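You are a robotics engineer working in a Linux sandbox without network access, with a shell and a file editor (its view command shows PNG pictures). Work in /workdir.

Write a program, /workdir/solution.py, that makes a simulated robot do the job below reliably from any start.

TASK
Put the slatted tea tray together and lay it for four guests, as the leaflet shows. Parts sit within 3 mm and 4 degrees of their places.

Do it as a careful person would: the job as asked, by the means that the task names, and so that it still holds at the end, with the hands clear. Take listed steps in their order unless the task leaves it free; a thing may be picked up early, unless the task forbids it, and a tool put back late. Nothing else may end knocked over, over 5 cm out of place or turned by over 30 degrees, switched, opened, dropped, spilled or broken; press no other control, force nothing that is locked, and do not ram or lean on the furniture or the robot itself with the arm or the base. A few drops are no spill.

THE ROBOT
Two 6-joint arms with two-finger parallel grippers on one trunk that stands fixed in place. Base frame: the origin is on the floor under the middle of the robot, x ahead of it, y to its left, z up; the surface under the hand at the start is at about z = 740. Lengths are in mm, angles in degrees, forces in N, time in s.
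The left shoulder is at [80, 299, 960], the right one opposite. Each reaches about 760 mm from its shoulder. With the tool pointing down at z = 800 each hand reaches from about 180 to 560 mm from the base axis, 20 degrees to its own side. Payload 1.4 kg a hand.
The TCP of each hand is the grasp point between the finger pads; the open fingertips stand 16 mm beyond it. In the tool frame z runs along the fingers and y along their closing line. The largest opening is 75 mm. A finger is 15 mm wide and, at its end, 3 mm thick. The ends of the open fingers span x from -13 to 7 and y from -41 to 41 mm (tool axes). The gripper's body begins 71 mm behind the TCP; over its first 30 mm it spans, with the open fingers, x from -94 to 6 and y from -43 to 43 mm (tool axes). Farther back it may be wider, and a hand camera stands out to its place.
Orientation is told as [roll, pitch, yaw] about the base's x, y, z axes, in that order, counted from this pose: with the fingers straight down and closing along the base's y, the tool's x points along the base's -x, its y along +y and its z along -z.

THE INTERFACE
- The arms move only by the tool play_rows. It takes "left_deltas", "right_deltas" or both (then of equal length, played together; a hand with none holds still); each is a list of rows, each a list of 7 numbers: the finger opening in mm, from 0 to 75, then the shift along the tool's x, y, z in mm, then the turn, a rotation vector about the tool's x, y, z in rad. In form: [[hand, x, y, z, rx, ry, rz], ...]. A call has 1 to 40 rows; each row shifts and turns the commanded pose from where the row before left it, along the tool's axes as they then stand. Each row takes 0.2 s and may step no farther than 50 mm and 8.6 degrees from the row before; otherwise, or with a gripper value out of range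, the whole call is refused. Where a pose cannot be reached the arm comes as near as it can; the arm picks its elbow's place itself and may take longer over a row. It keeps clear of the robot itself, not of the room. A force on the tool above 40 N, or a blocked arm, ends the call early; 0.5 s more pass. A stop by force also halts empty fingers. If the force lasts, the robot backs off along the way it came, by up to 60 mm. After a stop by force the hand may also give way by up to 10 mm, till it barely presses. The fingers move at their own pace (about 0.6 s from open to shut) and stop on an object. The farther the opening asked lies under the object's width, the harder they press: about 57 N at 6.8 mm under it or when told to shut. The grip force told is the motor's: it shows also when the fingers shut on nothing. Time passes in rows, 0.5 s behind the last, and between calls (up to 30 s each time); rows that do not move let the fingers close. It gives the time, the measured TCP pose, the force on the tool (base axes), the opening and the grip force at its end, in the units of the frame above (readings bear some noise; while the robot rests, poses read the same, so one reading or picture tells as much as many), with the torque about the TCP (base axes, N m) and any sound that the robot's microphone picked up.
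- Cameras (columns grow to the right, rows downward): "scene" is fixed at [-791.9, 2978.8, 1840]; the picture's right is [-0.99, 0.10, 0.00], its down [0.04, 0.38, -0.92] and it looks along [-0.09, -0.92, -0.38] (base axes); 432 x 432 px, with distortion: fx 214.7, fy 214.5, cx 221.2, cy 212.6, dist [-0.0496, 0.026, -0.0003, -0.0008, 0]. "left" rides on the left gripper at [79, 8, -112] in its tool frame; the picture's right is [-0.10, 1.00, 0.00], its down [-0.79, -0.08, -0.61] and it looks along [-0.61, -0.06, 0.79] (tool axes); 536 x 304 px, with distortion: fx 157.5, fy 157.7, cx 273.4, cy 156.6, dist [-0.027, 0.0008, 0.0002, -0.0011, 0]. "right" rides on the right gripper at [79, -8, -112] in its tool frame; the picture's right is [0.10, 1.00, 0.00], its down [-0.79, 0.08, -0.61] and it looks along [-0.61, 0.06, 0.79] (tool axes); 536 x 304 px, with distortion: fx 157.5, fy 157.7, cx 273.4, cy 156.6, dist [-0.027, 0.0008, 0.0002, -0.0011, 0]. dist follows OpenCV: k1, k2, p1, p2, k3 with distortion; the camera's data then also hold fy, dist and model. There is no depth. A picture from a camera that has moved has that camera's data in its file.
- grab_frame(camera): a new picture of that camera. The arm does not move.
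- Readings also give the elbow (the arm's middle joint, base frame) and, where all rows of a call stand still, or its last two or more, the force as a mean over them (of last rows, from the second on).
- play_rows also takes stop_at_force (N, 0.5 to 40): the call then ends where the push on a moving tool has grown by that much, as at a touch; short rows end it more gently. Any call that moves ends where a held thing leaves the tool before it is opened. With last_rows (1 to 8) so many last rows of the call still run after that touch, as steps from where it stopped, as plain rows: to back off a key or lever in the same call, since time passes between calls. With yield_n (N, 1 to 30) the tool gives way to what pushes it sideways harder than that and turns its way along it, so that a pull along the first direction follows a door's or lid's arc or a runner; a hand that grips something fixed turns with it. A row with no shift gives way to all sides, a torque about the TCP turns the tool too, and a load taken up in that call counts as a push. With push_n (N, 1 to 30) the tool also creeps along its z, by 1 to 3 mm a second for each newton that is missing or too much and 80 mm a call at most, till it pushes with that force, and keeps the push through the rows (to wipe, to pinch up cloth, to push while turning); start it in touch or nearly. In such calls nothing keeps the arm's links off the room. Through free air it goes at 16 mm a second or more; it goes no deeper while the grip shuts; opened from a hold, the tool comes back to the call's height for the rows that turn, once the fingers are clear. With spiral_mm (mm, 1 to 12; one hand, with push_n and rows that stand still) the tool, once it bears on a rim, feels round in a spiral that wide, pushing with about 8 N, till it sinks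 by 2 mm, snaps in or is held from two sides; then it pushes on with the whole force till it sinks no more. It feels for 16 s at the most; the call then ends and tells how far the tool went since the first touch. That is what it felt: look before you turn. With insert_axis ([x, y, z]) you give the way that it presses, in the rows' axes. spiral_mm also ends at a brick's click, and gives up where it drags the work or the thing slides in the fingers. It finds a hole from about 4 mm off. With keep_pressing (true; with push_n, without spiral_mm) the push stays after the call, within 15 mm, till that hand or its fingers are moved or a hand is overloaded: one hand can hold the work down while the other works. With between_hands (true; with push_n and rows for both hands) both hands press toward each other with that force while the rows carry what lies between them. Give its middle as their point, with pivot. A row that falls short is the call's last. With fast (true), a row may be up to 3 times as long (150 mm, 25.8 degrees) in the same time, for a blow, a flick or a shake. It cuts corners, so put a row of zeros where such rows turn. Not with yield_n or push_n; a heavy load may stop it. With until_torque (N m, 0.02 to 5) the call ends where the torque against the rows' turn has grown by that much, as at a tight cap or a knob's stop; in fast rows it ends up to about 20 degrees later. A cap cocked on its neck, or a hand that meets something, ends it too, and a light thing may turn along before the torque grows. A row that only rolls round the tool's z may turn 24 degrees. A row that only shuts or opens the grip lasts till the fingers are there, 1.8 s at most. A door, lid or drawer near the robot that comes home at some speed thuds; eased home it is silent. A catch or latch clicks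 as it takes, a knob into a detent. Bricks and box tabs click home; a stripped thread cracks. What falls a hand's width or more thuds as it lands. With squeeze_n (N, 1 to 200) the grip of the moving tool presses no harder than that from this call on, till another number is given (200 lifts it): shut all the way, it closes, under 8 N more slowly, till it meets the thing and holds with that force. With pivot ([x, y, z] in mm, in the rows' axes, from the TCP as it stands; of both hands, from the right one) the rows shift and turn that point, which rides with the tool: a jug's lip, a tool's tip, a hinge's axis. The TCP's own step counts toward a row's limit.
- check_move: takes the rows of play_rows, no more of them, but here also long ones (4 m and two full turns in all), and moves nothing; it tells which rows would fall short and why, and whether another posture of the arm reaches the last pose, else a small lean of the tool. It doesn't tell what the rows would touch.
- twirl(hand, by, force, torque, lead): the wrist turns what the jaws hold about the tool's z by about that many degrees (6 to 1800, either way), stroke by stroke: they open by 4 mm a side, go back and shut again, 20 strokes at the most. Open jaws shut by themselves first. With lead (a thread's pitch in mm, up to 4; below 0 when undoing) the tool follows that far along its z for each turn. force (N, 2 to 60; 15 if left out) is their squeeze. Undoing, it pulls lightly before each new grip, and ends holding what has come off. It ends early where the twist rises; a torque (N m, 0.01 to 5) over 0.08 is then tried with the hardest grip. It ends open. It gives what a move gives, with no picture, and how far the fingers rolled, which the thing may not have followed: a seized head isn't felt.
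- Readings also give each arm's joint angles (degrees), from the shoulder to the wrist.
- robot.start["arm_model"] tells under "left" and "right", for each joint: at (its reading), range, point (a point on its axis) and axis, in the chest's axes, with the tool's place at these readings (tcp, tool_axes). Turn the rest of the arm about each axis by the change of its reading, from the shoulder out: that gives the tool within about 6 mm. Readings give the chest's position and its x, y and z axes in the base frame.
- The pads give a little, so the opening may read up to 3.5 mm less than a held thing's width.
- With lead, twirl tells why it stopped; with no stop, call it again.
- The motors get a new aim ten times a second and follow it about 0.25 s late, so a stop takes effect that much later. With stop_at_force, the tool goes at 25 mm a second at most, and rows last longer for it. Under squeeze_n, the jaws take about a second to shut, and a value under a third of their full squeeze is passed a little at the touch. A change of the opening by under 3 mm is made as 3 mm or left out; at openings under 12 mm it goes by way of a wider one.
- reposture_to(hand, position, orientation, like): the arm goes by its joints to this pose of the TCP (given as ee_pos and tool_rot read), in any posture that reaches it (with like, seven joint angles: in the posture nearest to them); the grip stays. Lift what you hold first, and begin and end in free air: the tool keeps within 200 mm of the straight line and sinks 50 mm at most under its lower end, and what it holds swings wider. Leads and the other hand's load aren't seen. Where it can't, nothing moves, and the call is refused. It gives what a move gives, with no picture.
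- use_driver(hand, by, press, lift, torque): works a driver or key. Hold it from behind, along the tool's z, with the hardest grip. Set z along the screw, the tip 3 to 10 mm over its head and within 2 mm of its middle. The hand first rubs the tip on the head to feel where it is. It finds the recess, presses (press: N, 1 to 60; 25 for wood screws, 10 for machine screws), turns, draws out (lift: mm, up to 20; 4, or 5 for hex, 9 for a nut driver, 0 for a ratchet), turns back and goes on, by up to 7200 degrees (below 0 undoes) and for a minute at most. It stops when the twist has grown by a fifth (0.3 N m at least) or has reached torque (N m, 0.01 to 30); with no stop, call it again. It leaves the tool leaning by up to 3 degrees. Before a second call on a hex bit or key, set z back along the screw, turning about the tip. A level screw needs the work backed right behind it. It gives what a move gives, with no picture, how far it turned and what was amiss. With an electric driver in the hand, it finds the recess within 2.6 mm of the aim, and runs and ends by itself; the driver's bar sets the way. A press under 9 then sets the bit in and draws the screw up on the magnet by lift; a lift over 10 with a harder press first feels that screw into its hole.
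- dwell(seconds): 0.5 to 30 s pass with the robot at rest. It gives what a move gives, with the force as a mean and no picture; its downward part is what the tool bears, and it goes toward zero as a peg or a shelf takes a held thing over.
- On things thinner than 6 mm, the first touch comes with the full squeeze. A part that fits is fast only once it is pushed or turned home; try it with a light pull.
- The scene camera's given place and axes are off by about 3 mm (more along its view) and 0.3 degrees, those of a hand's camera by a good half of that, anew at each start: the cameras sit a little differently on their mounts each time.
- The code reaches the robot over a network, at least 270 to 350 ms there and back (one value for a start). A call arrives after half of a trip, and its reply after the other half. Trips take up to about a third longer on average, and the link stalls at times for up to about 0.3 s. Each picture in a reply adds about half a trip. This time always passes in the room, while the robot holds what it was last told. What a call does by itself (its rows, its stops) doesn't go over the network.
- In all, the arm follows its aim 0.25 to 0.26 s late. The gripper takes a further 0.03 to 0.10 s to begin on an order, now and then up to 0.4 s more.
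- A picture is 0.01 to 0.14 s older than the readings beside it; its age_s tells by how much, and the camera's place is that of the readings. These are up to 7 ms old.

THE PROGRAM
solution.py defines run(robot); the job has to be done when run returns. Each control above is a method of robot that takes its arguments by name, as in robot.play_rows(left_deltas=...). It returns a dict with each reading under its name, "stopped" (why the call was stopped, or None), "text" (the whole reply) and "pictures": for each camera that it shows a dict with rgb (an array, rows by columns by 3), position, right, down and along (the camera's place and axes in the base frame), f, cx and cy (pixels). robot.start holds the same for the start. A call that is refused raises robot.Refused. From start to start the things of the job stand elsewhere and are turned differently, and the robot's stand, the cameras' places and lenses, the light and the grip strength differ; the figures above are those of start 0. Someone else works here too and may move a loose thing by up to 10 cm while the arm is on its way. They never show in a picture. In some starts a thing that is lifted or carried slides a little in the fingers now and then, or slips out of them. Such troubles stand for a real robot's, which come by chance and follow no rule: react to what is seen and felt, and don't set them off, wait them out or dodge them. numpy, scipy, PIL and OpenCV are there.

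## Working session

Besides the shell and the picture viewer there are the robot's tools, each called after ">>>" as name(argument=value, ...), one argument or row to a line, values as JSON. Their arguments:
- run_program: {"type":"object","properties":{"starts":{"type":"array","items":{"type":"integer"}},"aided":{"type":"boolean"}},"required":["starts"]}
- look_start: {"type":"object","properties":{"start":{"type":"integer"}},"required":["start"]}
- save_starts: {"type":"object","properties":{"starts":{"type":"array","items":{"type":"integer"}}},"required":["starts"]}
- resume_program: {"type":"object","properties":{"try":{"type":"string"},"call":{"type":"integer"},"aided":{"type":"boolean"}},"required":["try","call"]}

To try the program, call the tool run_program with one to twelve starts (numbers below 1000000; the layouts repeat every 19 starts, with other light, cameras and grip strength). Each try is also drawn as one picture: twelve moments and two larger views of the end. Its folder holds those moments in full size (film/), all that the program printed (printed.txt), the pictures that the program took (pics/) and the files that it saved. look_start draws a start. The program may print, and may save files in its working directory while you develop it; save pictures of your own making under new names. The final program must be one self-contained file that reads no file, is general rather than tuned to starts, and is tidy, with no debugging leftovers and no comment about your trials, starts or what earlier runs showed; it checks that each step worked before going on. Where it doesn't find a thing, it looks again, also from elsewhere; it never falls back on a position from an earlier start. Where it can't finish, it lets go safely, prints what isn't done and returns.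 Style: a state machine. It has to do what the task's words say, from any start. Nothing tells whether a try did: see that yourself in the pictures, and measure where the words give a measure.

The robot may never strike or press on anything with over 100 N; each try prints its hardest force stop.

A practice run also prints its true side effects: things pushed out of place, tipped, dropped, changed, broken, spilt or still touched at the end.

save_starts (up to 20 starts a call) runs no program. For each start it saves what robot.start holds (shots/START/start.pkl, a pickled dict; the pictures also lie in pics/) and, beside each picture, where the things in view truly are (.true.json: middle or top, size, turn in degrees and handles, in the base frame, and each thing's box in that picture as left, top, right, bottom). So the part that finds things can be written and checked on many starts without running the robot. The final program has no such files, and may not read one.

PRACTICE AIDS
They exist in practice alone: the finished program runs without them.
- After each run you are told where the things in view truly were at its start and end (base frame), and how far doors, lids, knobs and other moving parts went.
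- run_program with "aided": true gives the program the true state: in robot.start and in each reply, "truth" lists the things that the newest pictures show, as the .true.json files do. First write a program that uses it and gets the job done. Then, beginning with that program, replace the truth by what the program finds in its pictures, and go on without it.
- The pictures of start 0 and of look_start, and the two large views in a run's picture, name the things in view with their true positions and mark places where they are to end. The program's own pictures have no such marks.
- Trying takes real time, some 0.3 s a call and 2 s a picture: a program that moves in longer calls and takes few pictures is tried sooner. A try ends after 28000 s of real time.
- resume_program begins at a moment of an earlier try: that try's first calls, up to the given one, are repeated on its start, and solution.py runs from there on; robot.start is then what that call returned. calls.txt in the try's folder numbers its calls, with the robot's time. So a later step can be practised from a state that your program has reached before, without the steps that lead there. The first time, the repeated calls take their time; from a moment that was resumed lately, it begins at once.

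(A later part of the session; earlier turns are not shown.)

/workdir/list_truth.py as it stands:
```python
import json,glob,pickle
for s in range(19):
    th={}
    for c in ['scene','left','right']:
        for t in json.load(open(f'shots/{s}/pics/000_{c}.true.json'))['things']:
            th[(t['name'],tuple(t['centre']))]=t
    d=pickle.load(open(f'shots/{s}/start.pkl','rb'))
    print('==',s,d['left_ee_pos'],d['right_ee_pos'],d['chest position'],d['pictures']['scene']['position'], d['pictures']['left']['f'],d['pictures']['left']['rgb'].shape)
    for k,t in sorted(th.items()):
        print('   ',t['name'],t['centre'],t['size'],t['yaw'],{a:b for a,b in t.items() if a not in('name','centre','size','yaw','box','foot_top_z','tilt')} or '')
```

```bash
cd /workdir; python3 list_truth.py | tail -n +231
```

```text
    tasting cup [505.0, -373.0, 756.0] [48.0, 47.0, 32.0] -15.0 
    tasting cup [540.0, -31.0, 756.0] [48.0, 47.0, 32.0] -86.0 
    tea pitcher [392.0, -652.0, 773.0] [57.0, 56.0, 66.0] -101.0 
    tea sieve [343.0, -745.0, 753.0] [58.0, 58.0, 26.0] -56.0 
    tea tray frame [320.0, -250.0, 764.0] [272.0, 176.0, 48.0] -90.0 
== 14 [314.0, 447.6, 967.6] [315.7, -347.0, 965.9] [0.1, -0.0, 960.0] [    2.4 -2328.5  1348.8] 157.5 (304, 536, 3)
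    clay teapot [318.0, 802.0, 768.0] [113.0, 57.0, 57.0] -173.0 
    clay teapot lid [579.0, 779.0, 754.0] [42.0, 42.0, 29.0] 101.0 
    drip pan [387.0, 640.0, 752.0] [234.0, 134.0, 25.0] 6.0 
    slat [262.0, 65.0, 746.0] [30.0, 158.0, 12.0] -1.0 
    slat [347.0, 84.0, 746.0] [30.0, 158.0, 12.0] 7.0 
    slat [407.0, 71.0, 746.0] [30.0, 158.0, 12.0] 2.0 
    slat [457.0, 74.0, 746.0] [30.0, 158.0, 12.0] 1.0 
    slat [590.0, 176.0, 746.0] [30.0, 158.0, 12.0] 4.0 
    slat [672.0, 21.0, 746.0] [30.0, 158.0, 12.0] 65.0 
    tasting cup [510.0, 200.0, 756.0] [48.0, 47.0, 32.0] 7.0 
    tasting cup [524.0, 339.0, 756.0] [48.0, 47.0, 32.0] 107.0 
    tasting cup [532.0, 453.0, 756.0] [48.0, 47.0, 32.0] -165.0 
    tasting cup [570.0, 564.0, 756.0] [48.0, 47.0, 32.0] -4.0 
    tea pitcher [509.0, -69.0, 773.0] [57.0, 56.0, 66.0] -110.0 
    tea sieve [355.0, -92.0, 753.0] [58.0, 58.0, 26.0] -160.0 
    tea tray frame [370.0, 350.0, 764.0] [272.0, 176.0, 48.0] -90.0 
== 15 [167.7, 532.9, 994.3] [315.1, -357.5, 992.0] [0.2, -0.1, 960.1] [-1359.4  4479.6  2252.1] 157.5 (304, 536, 3)
    clay teapot [376.0, 779.0, 768.0] [113.0, 57.0, 57.0] -42.0 
    clay teapot lid [633.0, 619.0, 754.0] [42.0, 42.0, 29.0] 2.0 
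    drip pan [373.0, 626.0, 752.0] [234.0, 134.0, 25.0] -3.0 
    slat [286.0, 114.0, 746.0] [30.0, 158.0, 12.0] 8.0 
    slat [352.0, 89.0, 746.0] [30.0, 158.0, 12.0] 0.0 
    slat [412.0, 102.0, 746.0] [30.0, 158.0, 12.0] -3.0 
    slat [470.0, 107.0, 746.0] [30.0, 158.0, 12.0] 5.0 
    slat [526.0, 82.0, 746.0] [30.0, 158.0, 12.0] 3.0 
    slat [662.0, 7.0, 746.0] [30.0, 158.0, 12.0] -128.0 
    tasting cup [502.0, 392.0, 756.0] [48.0, 47.0, 32.0] -90.0 
    tasting cup [578.0, 384.0, 756.0] [48.0, 47.0, 32.0] 115.0 
    tasting cup [578.0, 542.0, 756.0] [48.0, 47.0, 32.0] -98.0 
    tasting cup [587.0, 470.0, 756.0] [48.0, 47.0, 32.0] 4.0 
    tea pitcher [503.0, -83.0, 773.0] [57.0, 56.0, 66.0] 50.0 
    tea sieve [305.0, -74.0, 753.0] [58.0, 58.0, 26.0] -69.0 
    tea tray frame [370.0, 350.0, 764.0] [272.0, 176.0, 48.0] -90.0 
== 16 [157.8, 540.3, 999.9] [271.9, 2.8, 968.3] [0.0, 0.1, 959.9] [-1058.5  3438.2  2164.9] 157.5 (304, 536, 3)
    clay teapot [359.0, 851.0, 768.0] [113.0, 57.0, 57.0] -50.0 
    clay teapot lid [188.0, 767.0, 754.0] [42.0, 42.0, 29.0] -11.0 
    drip pan [337.0, 627.0, 752.0] [234.0, 134.0, 25.0] -7.0 
    slat [228.0, 112.0, 746.0] [30.0, 158.0, 12.0] -3.0 
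    slat [294.0, 61.0, 746.0] [30.0, 158.0, 12.0] 2.0 
    slat [355.0, 107.0, 746.0] [30.0, 158.0, 12.0] 3.0 
    slat [410.0, 99.0, 746.0] [30.0, 158.0, 12.0] -4.0 
    slat [471.0, 72.0, 746.0] [30.0, 158.0, 12.0] -1.0 
    slat [532.0, 169.0, 746.0] [30.0, 158.0, 12.0] 177.0 
    tasting cup [475.0, 479.0, 756.0] [48.0, 47.0, 32.0] -73.0 
    tasting cup [526.0, 314.0, 756.0] [48.0, 47.0, 32.0] 112.0 
    tasting cup [545.0, 401.0, 756.0] [48.0, 47.0, 32.0] -13.0 
    tasting cup [629.0, 109.0, 756.0] [48.0, 47.0, 32.0] 33.0 
    tea pitcher [310.0, -147.0, 773.0] [57.0, 56.0, 66.0] 0.0 
    tea sieve [405.0, -98.0, 753.0] [58.0, 58.0, 26.0] 130.0 
    tea tray frame [320.0, 350.0, 764.0] [272.0, 176.0, 48.0] -90.0 
== 17 [163.2, 536.9, 1021.1] [315.7, -352.8, 963.7] [-0.1, 0.1, 959.9] [-421.8 2213.2 2327.2] 157.5 (304, 536, 3)
    clay teapot [436.0, 765.0, 768.0] [113.0, 57.0, 57.0] -37.0 
    clay teapot lid [299.0, 806.0, 754.0] [42.0, 42.0, 29.0] -168.0 
    drip pan [328.0, 581.0, 752.0] [234.0, 134.0, 25.0] -3.0 
    slat [216.0, 45.0, 746.0] [30.0, 158.0, 12.0] 3.0 
    slat [289.0, 88.0, 746.0] [30.0, 158.0, 12.0] 178.0 
    slat [360.0, 77.0, 746.0] [30.0, 158.0, 12.0] -3.0 
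    slat [415.0, 99.0, 746.0] [30.0, 158.0, 12.0] 0.0 
    slat [470.0, 87.0, 746.0] [30.0, 158.0, 12.0] 5.0 
    slat [692.0, 61.0, 746.0] [30.0, 158.0, 12.0] -153.0 
    tasting cup [453.0, 448.0, 756.0] [48.0, 47.0, 32.0] -110.0 
    tasting cup [470.0, 284.0, 756.0] [48.0, 47.0, 32.0] -88.0 
    tasting cup [521.0, 572.0, 756.0] [48.0, 47.0, 32.0] 141.0 
    tasting cup [530.0, 467.0, 756.0] [48.0, 47.0, 32.0] 114.0 
    tea pitcher [511.0, -106.0, 773.0] [57.0, 56.0, 66.0] -67.0 
    tea sieve [292.0, -172.0, 753.0] [58.0, 58.0, 26.0] -107.0 
    tea tray frame [320.0, 350.0, 764.0] [272.0, 176.0, 48.0] -90.0 
== 18 [179.0, 530.0, 1011.8] [310.1, -369.2, 965.7] [0.0, -0.2, 959.9] [-531.5 2662.8 1347.6] 157.5 (304, 536, 3)
    clay teapot [432.0, 872.0, 768.0] [113.0, 57.0, 57.0] 176.0 
    clay teapot lid [401.0, 767.0, 754.0] [42.0, 42.0, 29.0] 119.0 
    drip pan [438.0, 601.0, 752.0] [234.0, 134.0, 25.0] 178.0 
    slat [316.0, 18.0, 746.0] [30.0, 158.0, 12.0] 4.0 
    slat [387.0, 71.0, 746.0] [30.0, 158.0, 12.0] -2.0 
    slat [451.0, 67.0, 746.0] [30.0, 158.0, 12.0] 12.0 
    slat [521.0, 86.0, 746.0] [30.0, 158.0, 12.0] -1.0 
    slat [601.0, 156.0, 746.0] [30.0, 158.0, 12.0] -2.0 
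    slat [681.0, 2.0, 746.0] [30.0, 158.0, 12.0] -20.0 
    tasting cup [555.0, 290.0, 756.0] [48.0, 47.0, 32.0] 78.0 
    tasting cup [571.0, 397.0, 756.0] [48.0, 47.0, 32.0] -86.0 
    tasting cup [573.0, 472.0, 756.0] [48.0, 47.0, 32.0] 21.0 
    tasting cup [671.0, 670.0, 756.0] [48.0, 47.0, 32.0] -177.0 
    tea pitcher [373.0, -137.0, 773.0] [57.0, 56.0, 66.0] -28.0 
    tea sieve [495.0, -146.0, 753.0] [58.0, 58.0, 26.0] -13.0 
    tea tray frame [420.0, 350.0, 764.0] [272.0, 176.0, 48.0] -90.0 
```

View /workdir/v/m0.png

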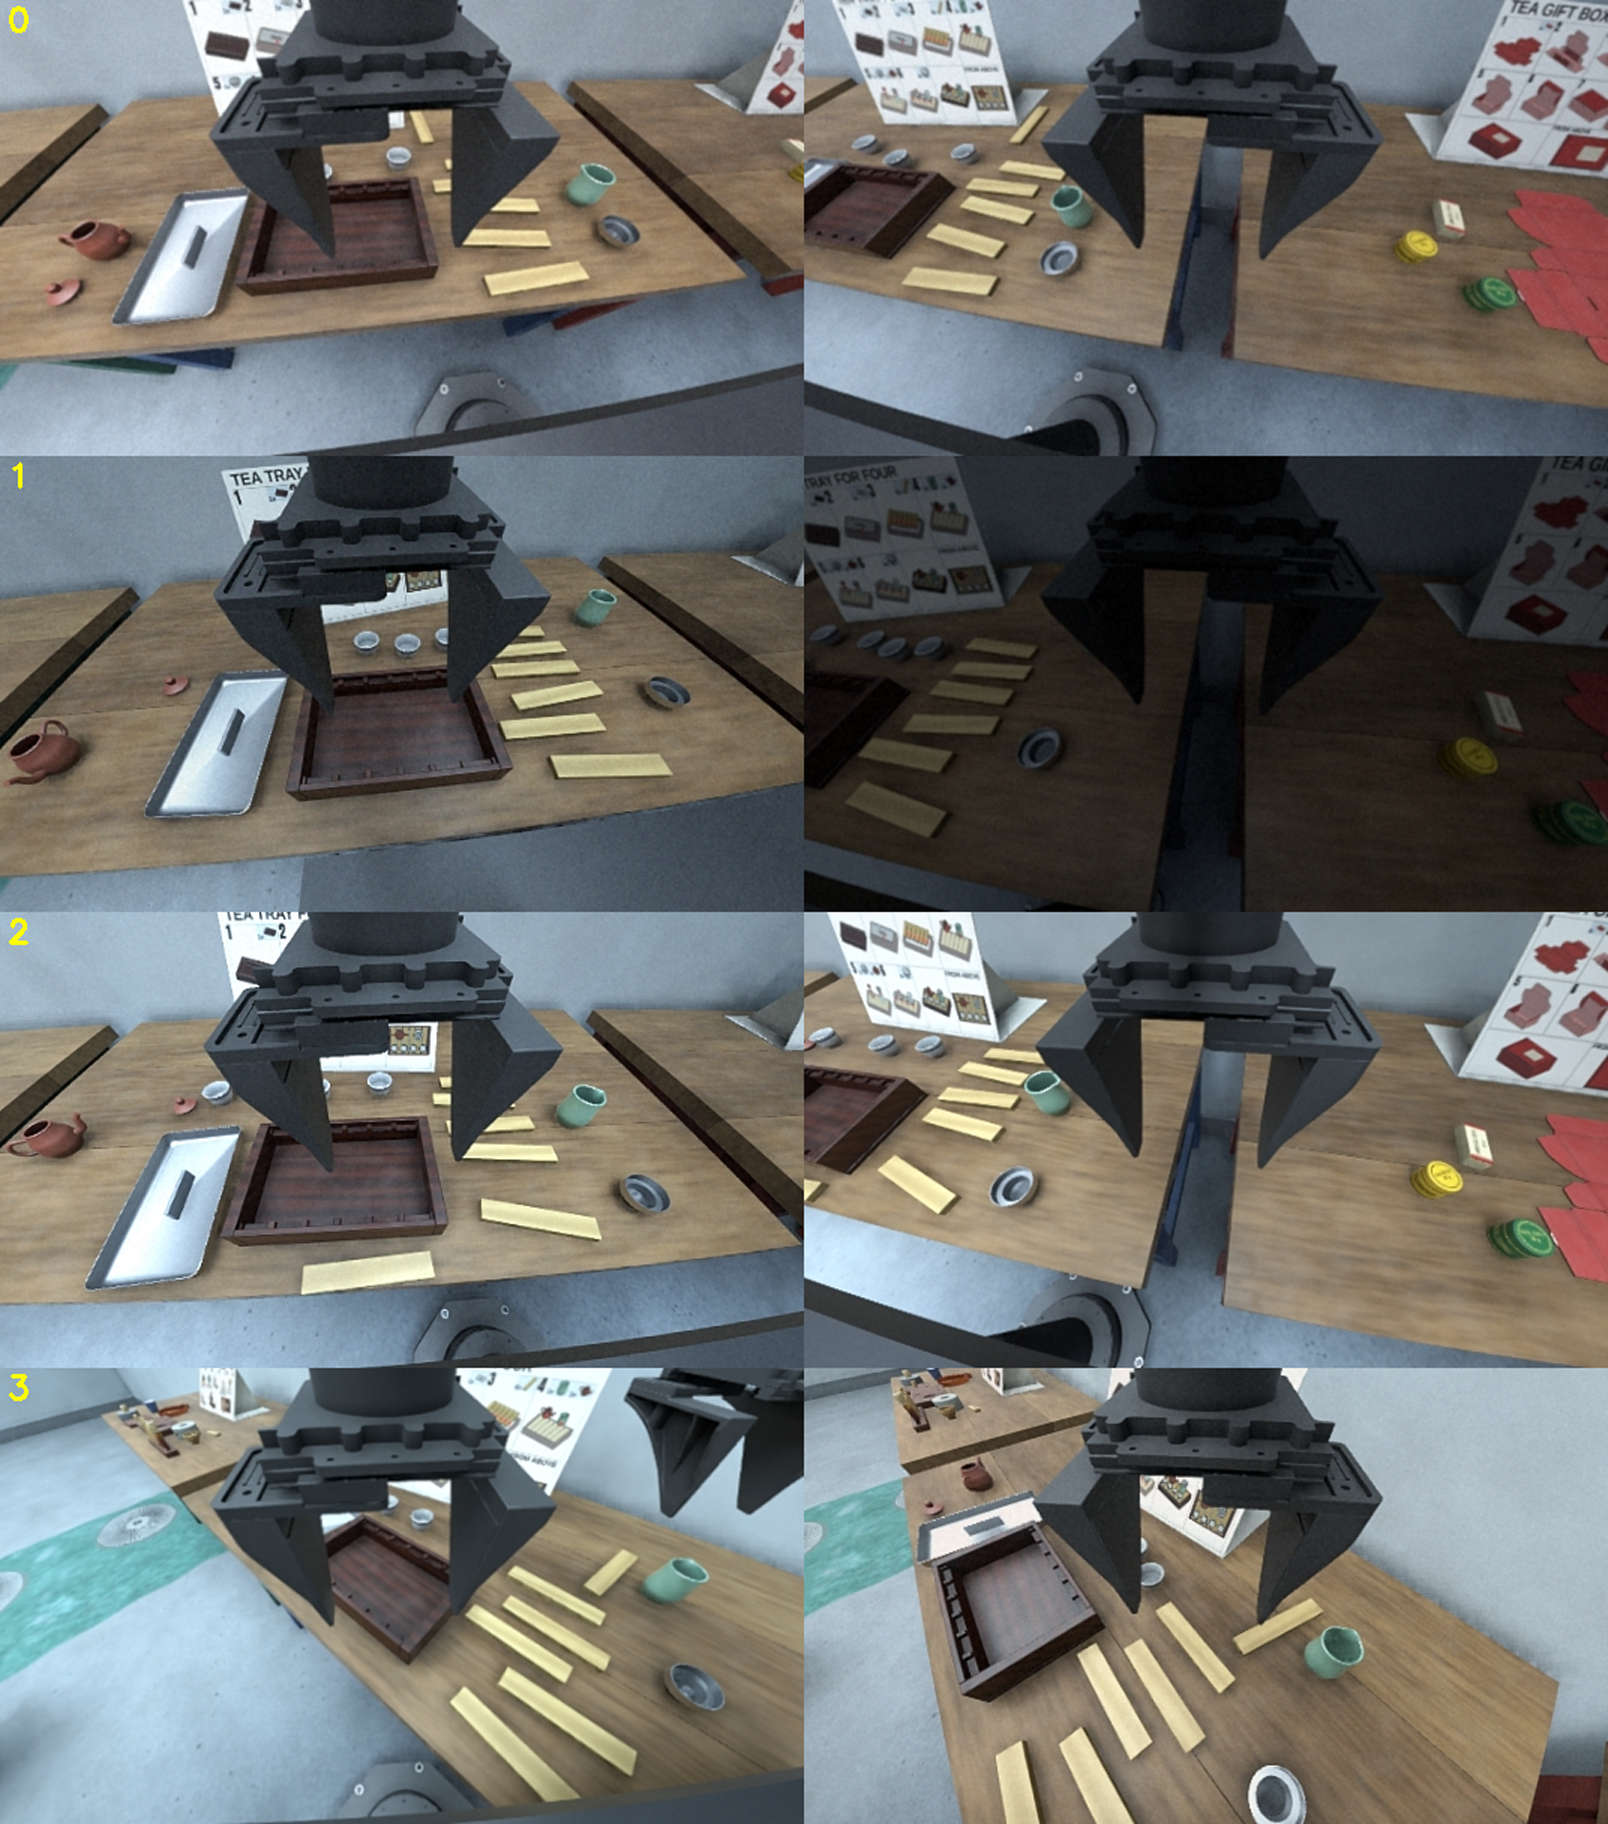

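>>> look_start(
  start=4,
)

```text
time: 0.0
left_ee_pos: [300.3, 437.1, 1010.6]
left_tool_rot: [0.6, 0.0, 0.2]
left_force: [-0.4, -0.7, 0.1]
left_torque: [-0.03, -0.01, -0.02]
left_grip_width: 74.9
left_grasp_force: 0.0
left_joint angles: [-25.5, 9.6, 0.0, 87.1, 83.0, 90.5, -25.3]
left_elbow: [118.0, 327.8, 1220.1]
right_ee_pos: [270.8, 22.4, 968.2]
right_tool_rot: [0.5, 0.2, 0.3]
right_force: [0.4, -0.4, 0.6]
right_torque: [0.01, -0.01, -0.03]
right_grip_width: 74.9
right_grasp_force: 0.1
right_joint angles: [51.5, 31.8, 0.0, 66.5, 81.5, 89.6, 51.2]
right_elbow: [159.0, -175.9, 1184.0]
chest position: [0.0, 0.1, 960.1]
chest axes: [[1.0, 0.0, 0.0], [0.0, 1.0, 0.0], [0.0, 0.0, 1.0]]
pictures: runs/002_start4/pics/000_scene.png, runs/002_start4/pics/000_right.png, runs/002_start4/pics/000_left.png
```

```bash
cd /workdir; ls -R runs; python3 -c "
import cv2,numpy as np
a=[cv2.resize(cv2.imread(f'runs/002_start4/pics/000_{c}.png'),None,fx=2.5,fy=2.5,interpolation=cv2.INTER_CUBIC) for c in ['left','right']]
cv2.imwrite('v/a.png',np.vstack(a))"
```

```text
runs:
002_start4

runs/002_start4:
pics

runs/002_start4/pics:
000_left.json
000_left.png
000_right.json
000_right.png
000_scene.json
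000_scene.png
```

View /workdir/v/a.png

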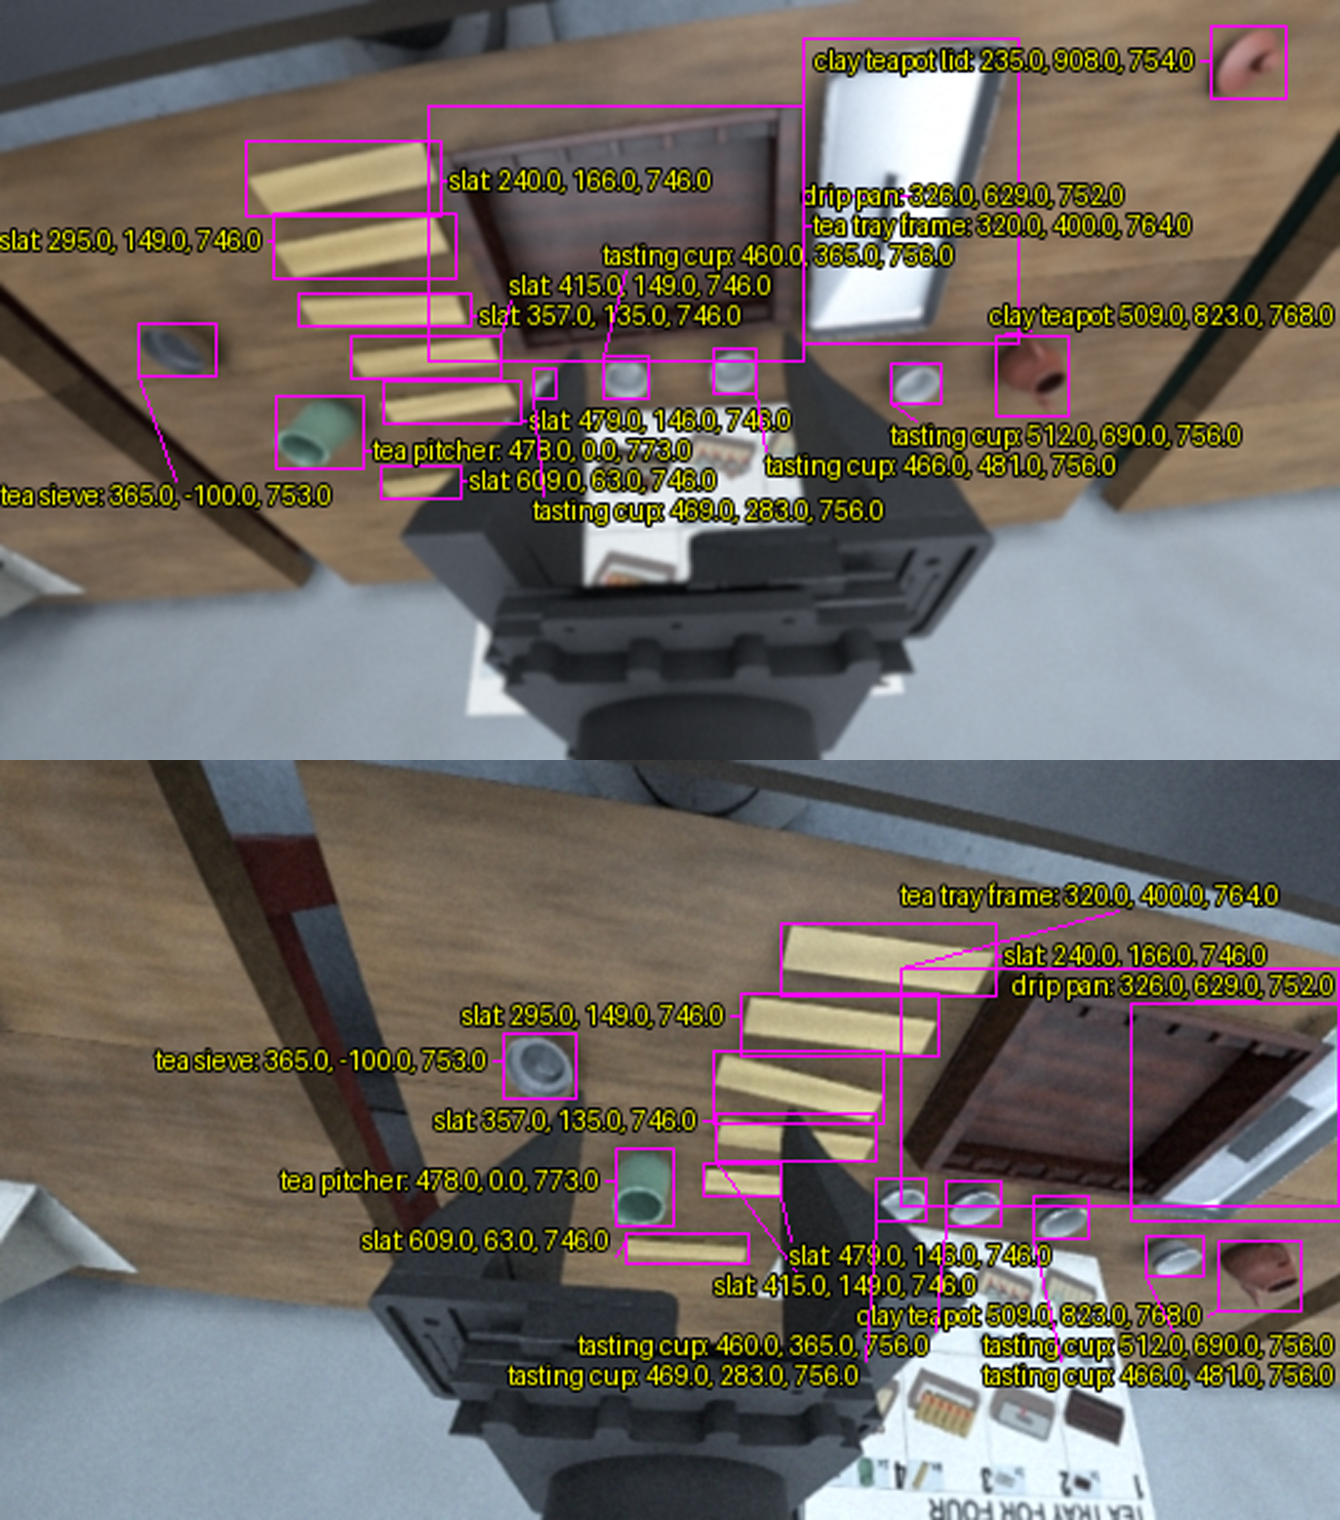

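```bash
cd /workdir; mkdir -p dev; cat > dev/base.py <<'E'
import numpy as np, pickle, time
from scipy.spatial.transform import Rotation as Rot
R0=np.diag([-1.,1.,-1.])
def rpy2R(r): return Rot.from_euler('xyz',r,degrees=True).as_matrix()@R0
def R2rpy(R): return Rot.from_matrix(R@R0.T).as_euler('xyz',degrees=True)
class Kin:
    def __init__(s,m,chest):
        s.idx=[0,1,3,4,5,6]
        s.at=np.array(m['at'])[s.idx]; s.rng=np.array(m['range'])[s.idx]
        s.pt=np.array(m['point'])[s.idx]+chest; s.ax=np.array(m['axis'])[s.idx]
        s.ax/=np.linalg.norm(s.ax,axis=1)[:,None]
        s.tcp=np.array(m['tcp'])+chest
        s.R=Rot.from_matrix(np.array(m['tool_axes']).T).as_matrix()
    def fk(s,q,jac=False):
        R=np.eye(3);t=np.zeros(3);A=[];P=[]
        for i in range(6):
            A.append(R@s.ax[i]);P.append(R@s.pt[i]+t)
            Ri=Rot.from_rotvec(s.ax[i]*np.radians(q[i]-s.at[i])).as_matrix()
            t=R@(s.pt[i]-Ri@s.pt[i])+t;R=R@Ri
        p=R@s.tcp+t
        if not jac: return p,R@s.R
        J=np.array([np.r_[np.cross(a,p-c),a] for a,c in zip(A,P)]).T
        return p,R@s.R,J,np.array(P)
    def ik(s,p,R,q0=None,it=60):
        q=np.array(s.at if q0 is None else q0,float)
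        W=np.array([1,1,1,200,200,200.])
        for k in range(it):
            pp,RR,J,_=s.fk(q,True)
            e=np.r_[p-pp,Rot.from_matrix(R@RR.T).as_rotvec()]*W
            if np.abs(e).max()<0.05: break
            Jw=J*W[:,None]
            dq=np.linalg.solve(Jw.T@Jw+25*np.eye(6),Jw.T@e)
            dq*=min(1,0.4/np.abs(dq).max())
            q=np.clip(q+np.degrees(dq),s.rng[:,0],s.rng[:,1])
        return q,np.linalg.norm(e)
E
cat > dev/ex1.py <<'E'
LOG=[]
class Arm:
    def __init__(s,robot,side):
        s.r=robot;s.side=side
        st=robot.start
        s.p=np.array(st[side+'_ee_pos'],float);s.R=rpy2R(st[side+'_tool_rot']);s.g=75
    def rows(s,p,R,g=None,step=40,ang=7):
        g=s.g if g is None else g
        rv=Rot.from_matrix(s.R.T@R).as_rotvec()
        n=int(max(1,np.ceil(np.linalg.norm(p-s.p)/step),np.ceil(np.degrees(np.linalg.norm(rv))/ang)))
        d=(p-s.p)/n;rows=[];Rc=s.R
        for i in range(n):
            rows.append([float(g)]+(Rc.T@d).tolist()+(rv/n).tolist());Rc=Rc@Rot.from_rotvec(rv/n).as_matrix()
        s.p=np.array(p,float);s.R=R;s.g=g
        return rows
    def go(s,p,rpy,g=None,**k):
        rows=s.rows(np.array(p,float),rpy2R(rpy),g)
        o=s.r.play_rows(**{s.side+'_deltas':rows},**k)
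        print(s.side,'cmd',np.round(s.p,1),rpy,'got',o[s.side+'_ee_pos'],o[s.side+'_tool_rot'],o[s.side+'_force'],o['stopped'],'t',o['time'],list(o['pictures']))
        return o
    def pic(s):
        o=s.r.grab_frame(camera=s.side)
        LOG.append(o)
        return o
def run(robot):
    print({k:v for k,v in robot.start.items() if k not in('pictures','arm_model','text')})
    L=Arm(robot,'left')
    o=L.go([330,350,1000],[0,0,0]);print(o['text']);print(o.keys())
    o=L.pic();print(o['text']);print(o.keys())
    o=L.go([330,350,1000],[0,0,0])
    o=L.go([330,350,1000],[0,0,0])
    for p,r in [([500,350,1000],[0,-50,0]),([600,380,960],[0,-65,0]),([660,380,930],[0,-70,0]),([660,420,930],[0,-70,0]),([660,320,930],[0,-70,0]),([640,380,1000],[0,-70,0]),([450,350,1000],[0,0,0]),([450,350,900],[0,0,0]),([450,350,900],[0,20,0])]:
        L.go(p,r);L.pic()
    pickle.dump(LOG,open('log.pkl','wb'))
E
cat dev/base.py dev/ex1.py > solution.py
cat > dev/t1.py <<'E'
from base import *
d=pickle.load(open('../shots/0/start.pkl','rb'))
K=Kin(d['arm_model']['left'],np.array(d['chest position']))
for p,r in [([500,350,1000],[0,-50,0]),([600,380,960],[0,-65,0]),([660,380,930],[0,-70,0]),([660,420,930],[0,-70,0]),([660,320,930],[0,-70,0]),([640,380,1000],[0,-70,0]),([450,350,1000],[0,0,0]),([450,350,900],[0,0,0]),([450,350,900],[0,20,0])]:
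    q,e=K.ik(np.array(p),rpy2R(r));print(p,r,q.round(),round(e,2))
for z in [755,800,850,900,1000]:
  for pit in [0,-15,-30,-45]:
    ok=[x for x in range(100,900,10) if K.ik(np.array([x,300,z]),rpy2R([0,pit,0]))[1]<1]
    print(z,pit,min(ok),max(ok))
E
cd dev; python3 t1.py
```

```text
[500, 350, 1000] [0, -50, 0] [ -8.   4. 108.  19.  84.  -5.] 0.0
[600, 380, 960] [0, -65, 0] [-11.  22. 106. -12.  80.  -5.] 0.04
[660, 380, 930] [0, -70, 0] [-10.  36.  96. -22.  81.  -3.] 0.0
[660, 420, 930] [0, -70, 0] [-15.  37.  93. -20.  76.  -5.] 0.0
[660, 320, 930] [0, -70, 0] [ -2.  35.  99. -23.  88.  -1.] 0.01
[640, 380, 1000] [0, -70, 0] [-10.  26.  95. -10.  80.  -4.] 0.04
[450, 350, 1000] [0, 0, 0] [-7. 44. 38. 88. 90. -7.] 54.29
[450, 350, 900] [0, 0, 0] [-7. 39. 71. 70. 90. -7.] 0.0
[450, 350, 900] [0, 20, 0] [-6. 72. 13. 88. 92. -5.] 91.96
755 0 120 550
755 -15 180 610
755 -30 250 670
755 -45 310 730
800 0 100 540
800 -15 120 610
800 -30 210 670
800 -45 300 730
850 0 100 530
850 -15 100 590
850 -30 130 660
850 -45 200 720
900 0 100 510
900 -15 100 580
900 -30 100 650
900 -45 170 710
1000 0 150 410
1000 -15 130 520
1000 -30 110 600
1000 -45 100 670
```

```bash
cd /workdir; sed -i 's/(\[450,350,1000\],\[0,0,0\]),(\[450,350,900\],\[0,0,0\]),(\[450,350,900\],\[0,20,0\])/([500,350,960],[0,-20,0]),([480,350,900],[0,0,0]),([480,350,850],[0,0,0])/' dev/ex1.py; cat dev/base.py dev/ex1.py > solution.py
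```

```text
(no output)
```

>>> run_program(
  starts=[0],
  aided=true,
)

```text
start 0: the program ran to its end; ended at 23 s after 22 calls; force stops 0; side effects: none; picture: runs/003_start0/film.png
truly, at the start (base frame, mm): drip pan middle [419.0, 589.0, 752.0], turned 2.0 degrees; slat middle [314.0, 63.0, 746.0], turned 3.0 degrees; slat middle [388.0, 90.0, 746.0], turned -7.0 degrees; slat middle [459.0, 75.0, 746.0], turned -7.0 degrees; slat middle [515.0, 99.0, 746.0], turned 0.0 degrees; slat middle [571.0, 60.0, 746.0], turned -4.0 degrees; slat middle [737.0, 167.0, 746.0], turned 94.0 degrees; clay teapot middle [436.0, 734.0, 768.0], turned -87.0 degrees; clay teapot lid middle [361.0, 767.0, 754.0], turned -117.0 degrees; tea pitcher middle [465.0, -101.0, 773.0], turned 40.0 degrees; tea sieve middle [374.0, -110.0, 753.0], turned -77.0 degrees; tasting cup middle [554.0, 397.0, 756.0], turned 27.0 degrees; tasting cup middle [596.0, 541.0, 756.0], turned -177.0 degrees; tasting cup middle [591.0, 239.0, 756.0], turned 106.0 degrees; tea tray frame middle [420.0, 350.0, 764.0], turned -90.0 degrees; jasmine middle [475.0, -690.0, 758.0], turned -65.0 degrees
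truly, at the end (base frame, mm): drip pan middle [419.0, 589.0, 752.0], turned 2.0 degrees; slat middle [314.0, 63.0, 746.0], turned 3.0 degrees; slat middle [388.0, 90.0, 746.0], turned -7.0 degrees; slat middle [459.0, 75.0, 746.0], turned -7.0 degrees; slat middle [515.0, 99.0, 746.0], turned 0.0 degrees; slat middle [571.0, 60.0, 746.0], turned -4.0 degrees; slat middle [737.0, 167.0, 746.0], turned 94.0 degrees; clay teapot middle [436.0, 734.0, 768.0], turned -87.0 degrees; tea pitcher middle [465.0, -101.0, 773.0], turned 40.0 degrees; tea sieve middle [374.0, -110.0, 753.0], turned -77.0 degrees; tasting cup middle [554.0, 397.0, 756.0], turned 27.0 degrees; tasting cup middle [596.0, 541.0, 756.0], turned -177.0 degrees; tasting cup middle [591.0, 239.0, 756.0], turned 106.0 degrees; tasting cup middle [649.0, 24.0, 756.0], turned -145.0 degrees; tea tray frame middle [420.0, 350.0, 764.0], turned -90.0 degrees; leaflet middle [816.0, 423.0, 873.0], turned -86.0 degrees
.8, -4.2] None t 1.3 []
time: 1.3
left_ee_pos: [328.2, 349.6, 998.8]
left_tool_rot: [0.4, -0.5, 0.0]
left_force: [-4.9, -1.8, -4.2]
left_torque: [0.03, -0.03, 0.04]
left_grip_width: 74.9
left_grasp_force: 0.0
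left_joint angles: [-8.8, 9.2, 0.0, 90.2, 80.0, 90.3, -8.8]
left_elbow: [122.0, 310.1, 1221.3]
right_ee_pos: [315.3, -351.3, 988.1]
right_tool_rot: [-0.5, 0.7, 0.0]
right_force: [0.2, 0.5, -0.1]
right_torque: [0.03, 0.0, -0.04]
right_grip_width: 74.9
right_grasp_force: 0.1
right_joint angles: [-9.4, 7.4, 0.0, 94.9, 78.3, 90.6, -9.4]
right_elbow: [113.0, -309.1, 1222.0]
left joints allow a turn about the tool's z of: [110.0, -130.0]
chest position: [0.0, 0.2, 960.1]
chest axes: [[1.0, 0.0, 0.0], [0.0, 1.0, 0.0], [0.0, 0.0, 1.0]]
dict_keys(['stopped', 'text', 'time', 'left_ee_pos', 'left_tool_rot', 'left_force', 'left_torque', 'left_grip_width', 'left_grasp_force', 'left_joint angles', 'left_elbow', 'right_ee_pos', 'right_tool_rot', 'right_force', 'right_torque', 'right_grip_width', 'right_grasp_force', 'right_joint angles', 'right_elbow', "left joints allow a turn about the tool's z of", 'chest position', 'chest axes', 'truth', 'pictures'])
taken
dict_keys(['stopped', 'text', 'taken', 'truth', 'pictures'])
left cmd [ 330.  350. 1000.] [0, 0, 0] got [328.5, 349.8, 998.9] [0.4, -0.5, 0.1] [-4.0, -1.3, -2.6] None t 2.9 []
left cmd [ 330.  350. 1000.] [0, 0, 0] got [328.5, 349.9, 998.9] [0.4, -0.6, 0.1] [-3.9, -1.5, -2.3] None t 4.0 []
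left cmd [ 500.  350. 1000.] [0, -50, 0] got [500.1, 353.0, 1000.0] [0.6, -49.7, -0.2] [4.2, 0.5, 3.1] None t 6.5 []
left cmd [600. 380. 960.] [0, -65, 0] got [595.7, 377.4, 958.8] [0.3, -64.3, -0.4] [-0.1, 0.2, 0.3] None t 8.6 []
left cmd [660. 380. 930.] [0, -70, 0] got [655.1, 381.2, 930.9] [0.8, -69.7, -0.9] [-7.3, -2.0, 1.0] None t 10.4 []
left cmd [660. 420. 930.] [0, -70, 0] got [658.7, 417.0, 933.4] [0.6, -70.6, -0.6] [-7.7, -2.3, -0.5] None t 12.0 []
left cmd [660. 320. 930.] [0, -70, 0] got [659.7, 322.7, 919.2] [0.6, -68.8, -0.8] [2.6, 0.2, -0.5] None t 14.0 []
left cmd [ 640.  380. 1000.] [0, -70, 0] got [638.6, 379.9, 987.0] [-0.9, -69.0, 1.1] [3.3, -0.2, -2.6] None t 16.0 []
left cmd [500. 350. 960.] [0, -20, 0] got [498.8, 352.5, 961.2] [-0.1, -20.6, 0.4] [-1.4, -0.3, -1.4] None t 19.0 []
left cmd [480. 350. 900.] [0, 0, 0] got [479.1, 350.8, 901.8] [-0.3, -0.8, 0.2] [-6.7, -0.5, -0.9] None t 21.0 []
left cmd [480. 350. 850.] [0, 0, 0] got [482.4, 350.8, 856.7] [-0.3, -1.1, 0.2] [1.9, 0.8, 2.1] None t 22.8 []
```

```bash
cd /workdir; ls -R runs/003_start0; cat runs/003_start0/calls.txt | head -30; cat > show.py <<'E'
import sys,cv2,numpy as np,glob
out=sys.argv[1];sc=float(sys.argv[2]);nc=int(sys.argv[3]);fs=sys.argv[4:]
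ims=[]
for f in fs:
    im=cv2.imread(f)
    if 'scene' not in f and 'film' not in f: im=np.ascontiguousarray(im[::-1,::-1])
    im=cv2.resize(im,None,fx=sc,fy=sc,interpolation=cv2.INTER_CUBIC)
    cv2.putText(im,f.split('/')[-1],(5,20),0,0.6,(0,255,255),2)
    ims.append(im)
while len(ims)%nc: ims.append(ims[0]*0)
cv2.imwrite(out,np.vstack([np.hstack(ims[i:i+nc]) for i in range(0,len(ims),nc)]))
E
python3 show.py v/a.png 1.5 2 $(ls runs/003_start0/pics/*left.png | tail -n 8)
```

```text
runs/003_start0:
calls.txt
film
film.png
log.pkl
pics
printed.txt
solution.py

runs/003_start0/film:
00_0s.png
01_0s.png
02_6s.png
03_6s.png
04_6s.png
05_12s.png
06_12s.png
07_19s.png
08_19s.png
09_19s.png
10_23s.png
11_23s.png

runs/003_start0/pics:
000_left.json
000_left.png
000_right.json
000_right.png
000_scene.json
000_scene.png
002_left.json
002_left.png
007_left.json
007_left.png
009_left.json
009_left.png
011_left.json
011_left.png
014_left.json
014_left.png
016_left.json
016_left.png
018_left.json
018_left.png
021_left.json
021_left.png
023_left.json
023_left.png
025_left.json
025_left.png
1 1.3 s play_rows
2 1.7 s grab_frame
3 2.9 s play_rows
4 4.0 s play_rows
5 6.5 s play_rows
6 6.8 s grab_frame
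7 8.6 s play_rows
8 9.0 s grab_frame
9 10.4 s play_rows
10 10.8 s grab_frame
11 12.0 s play_rows
12 12.4 s grab_frame
13 14.0 s play_rows
14 14.4 s grab_frame
15 16.0 s play_rows
16 16.4 s grab_frame
17 19.0 s play_rows
18 19.4 s grab_frame
19 21.0 s play_rows
20 21.4 s grab_frame
21 22.8 s play_rows
22 23.1 s grab_frame
```

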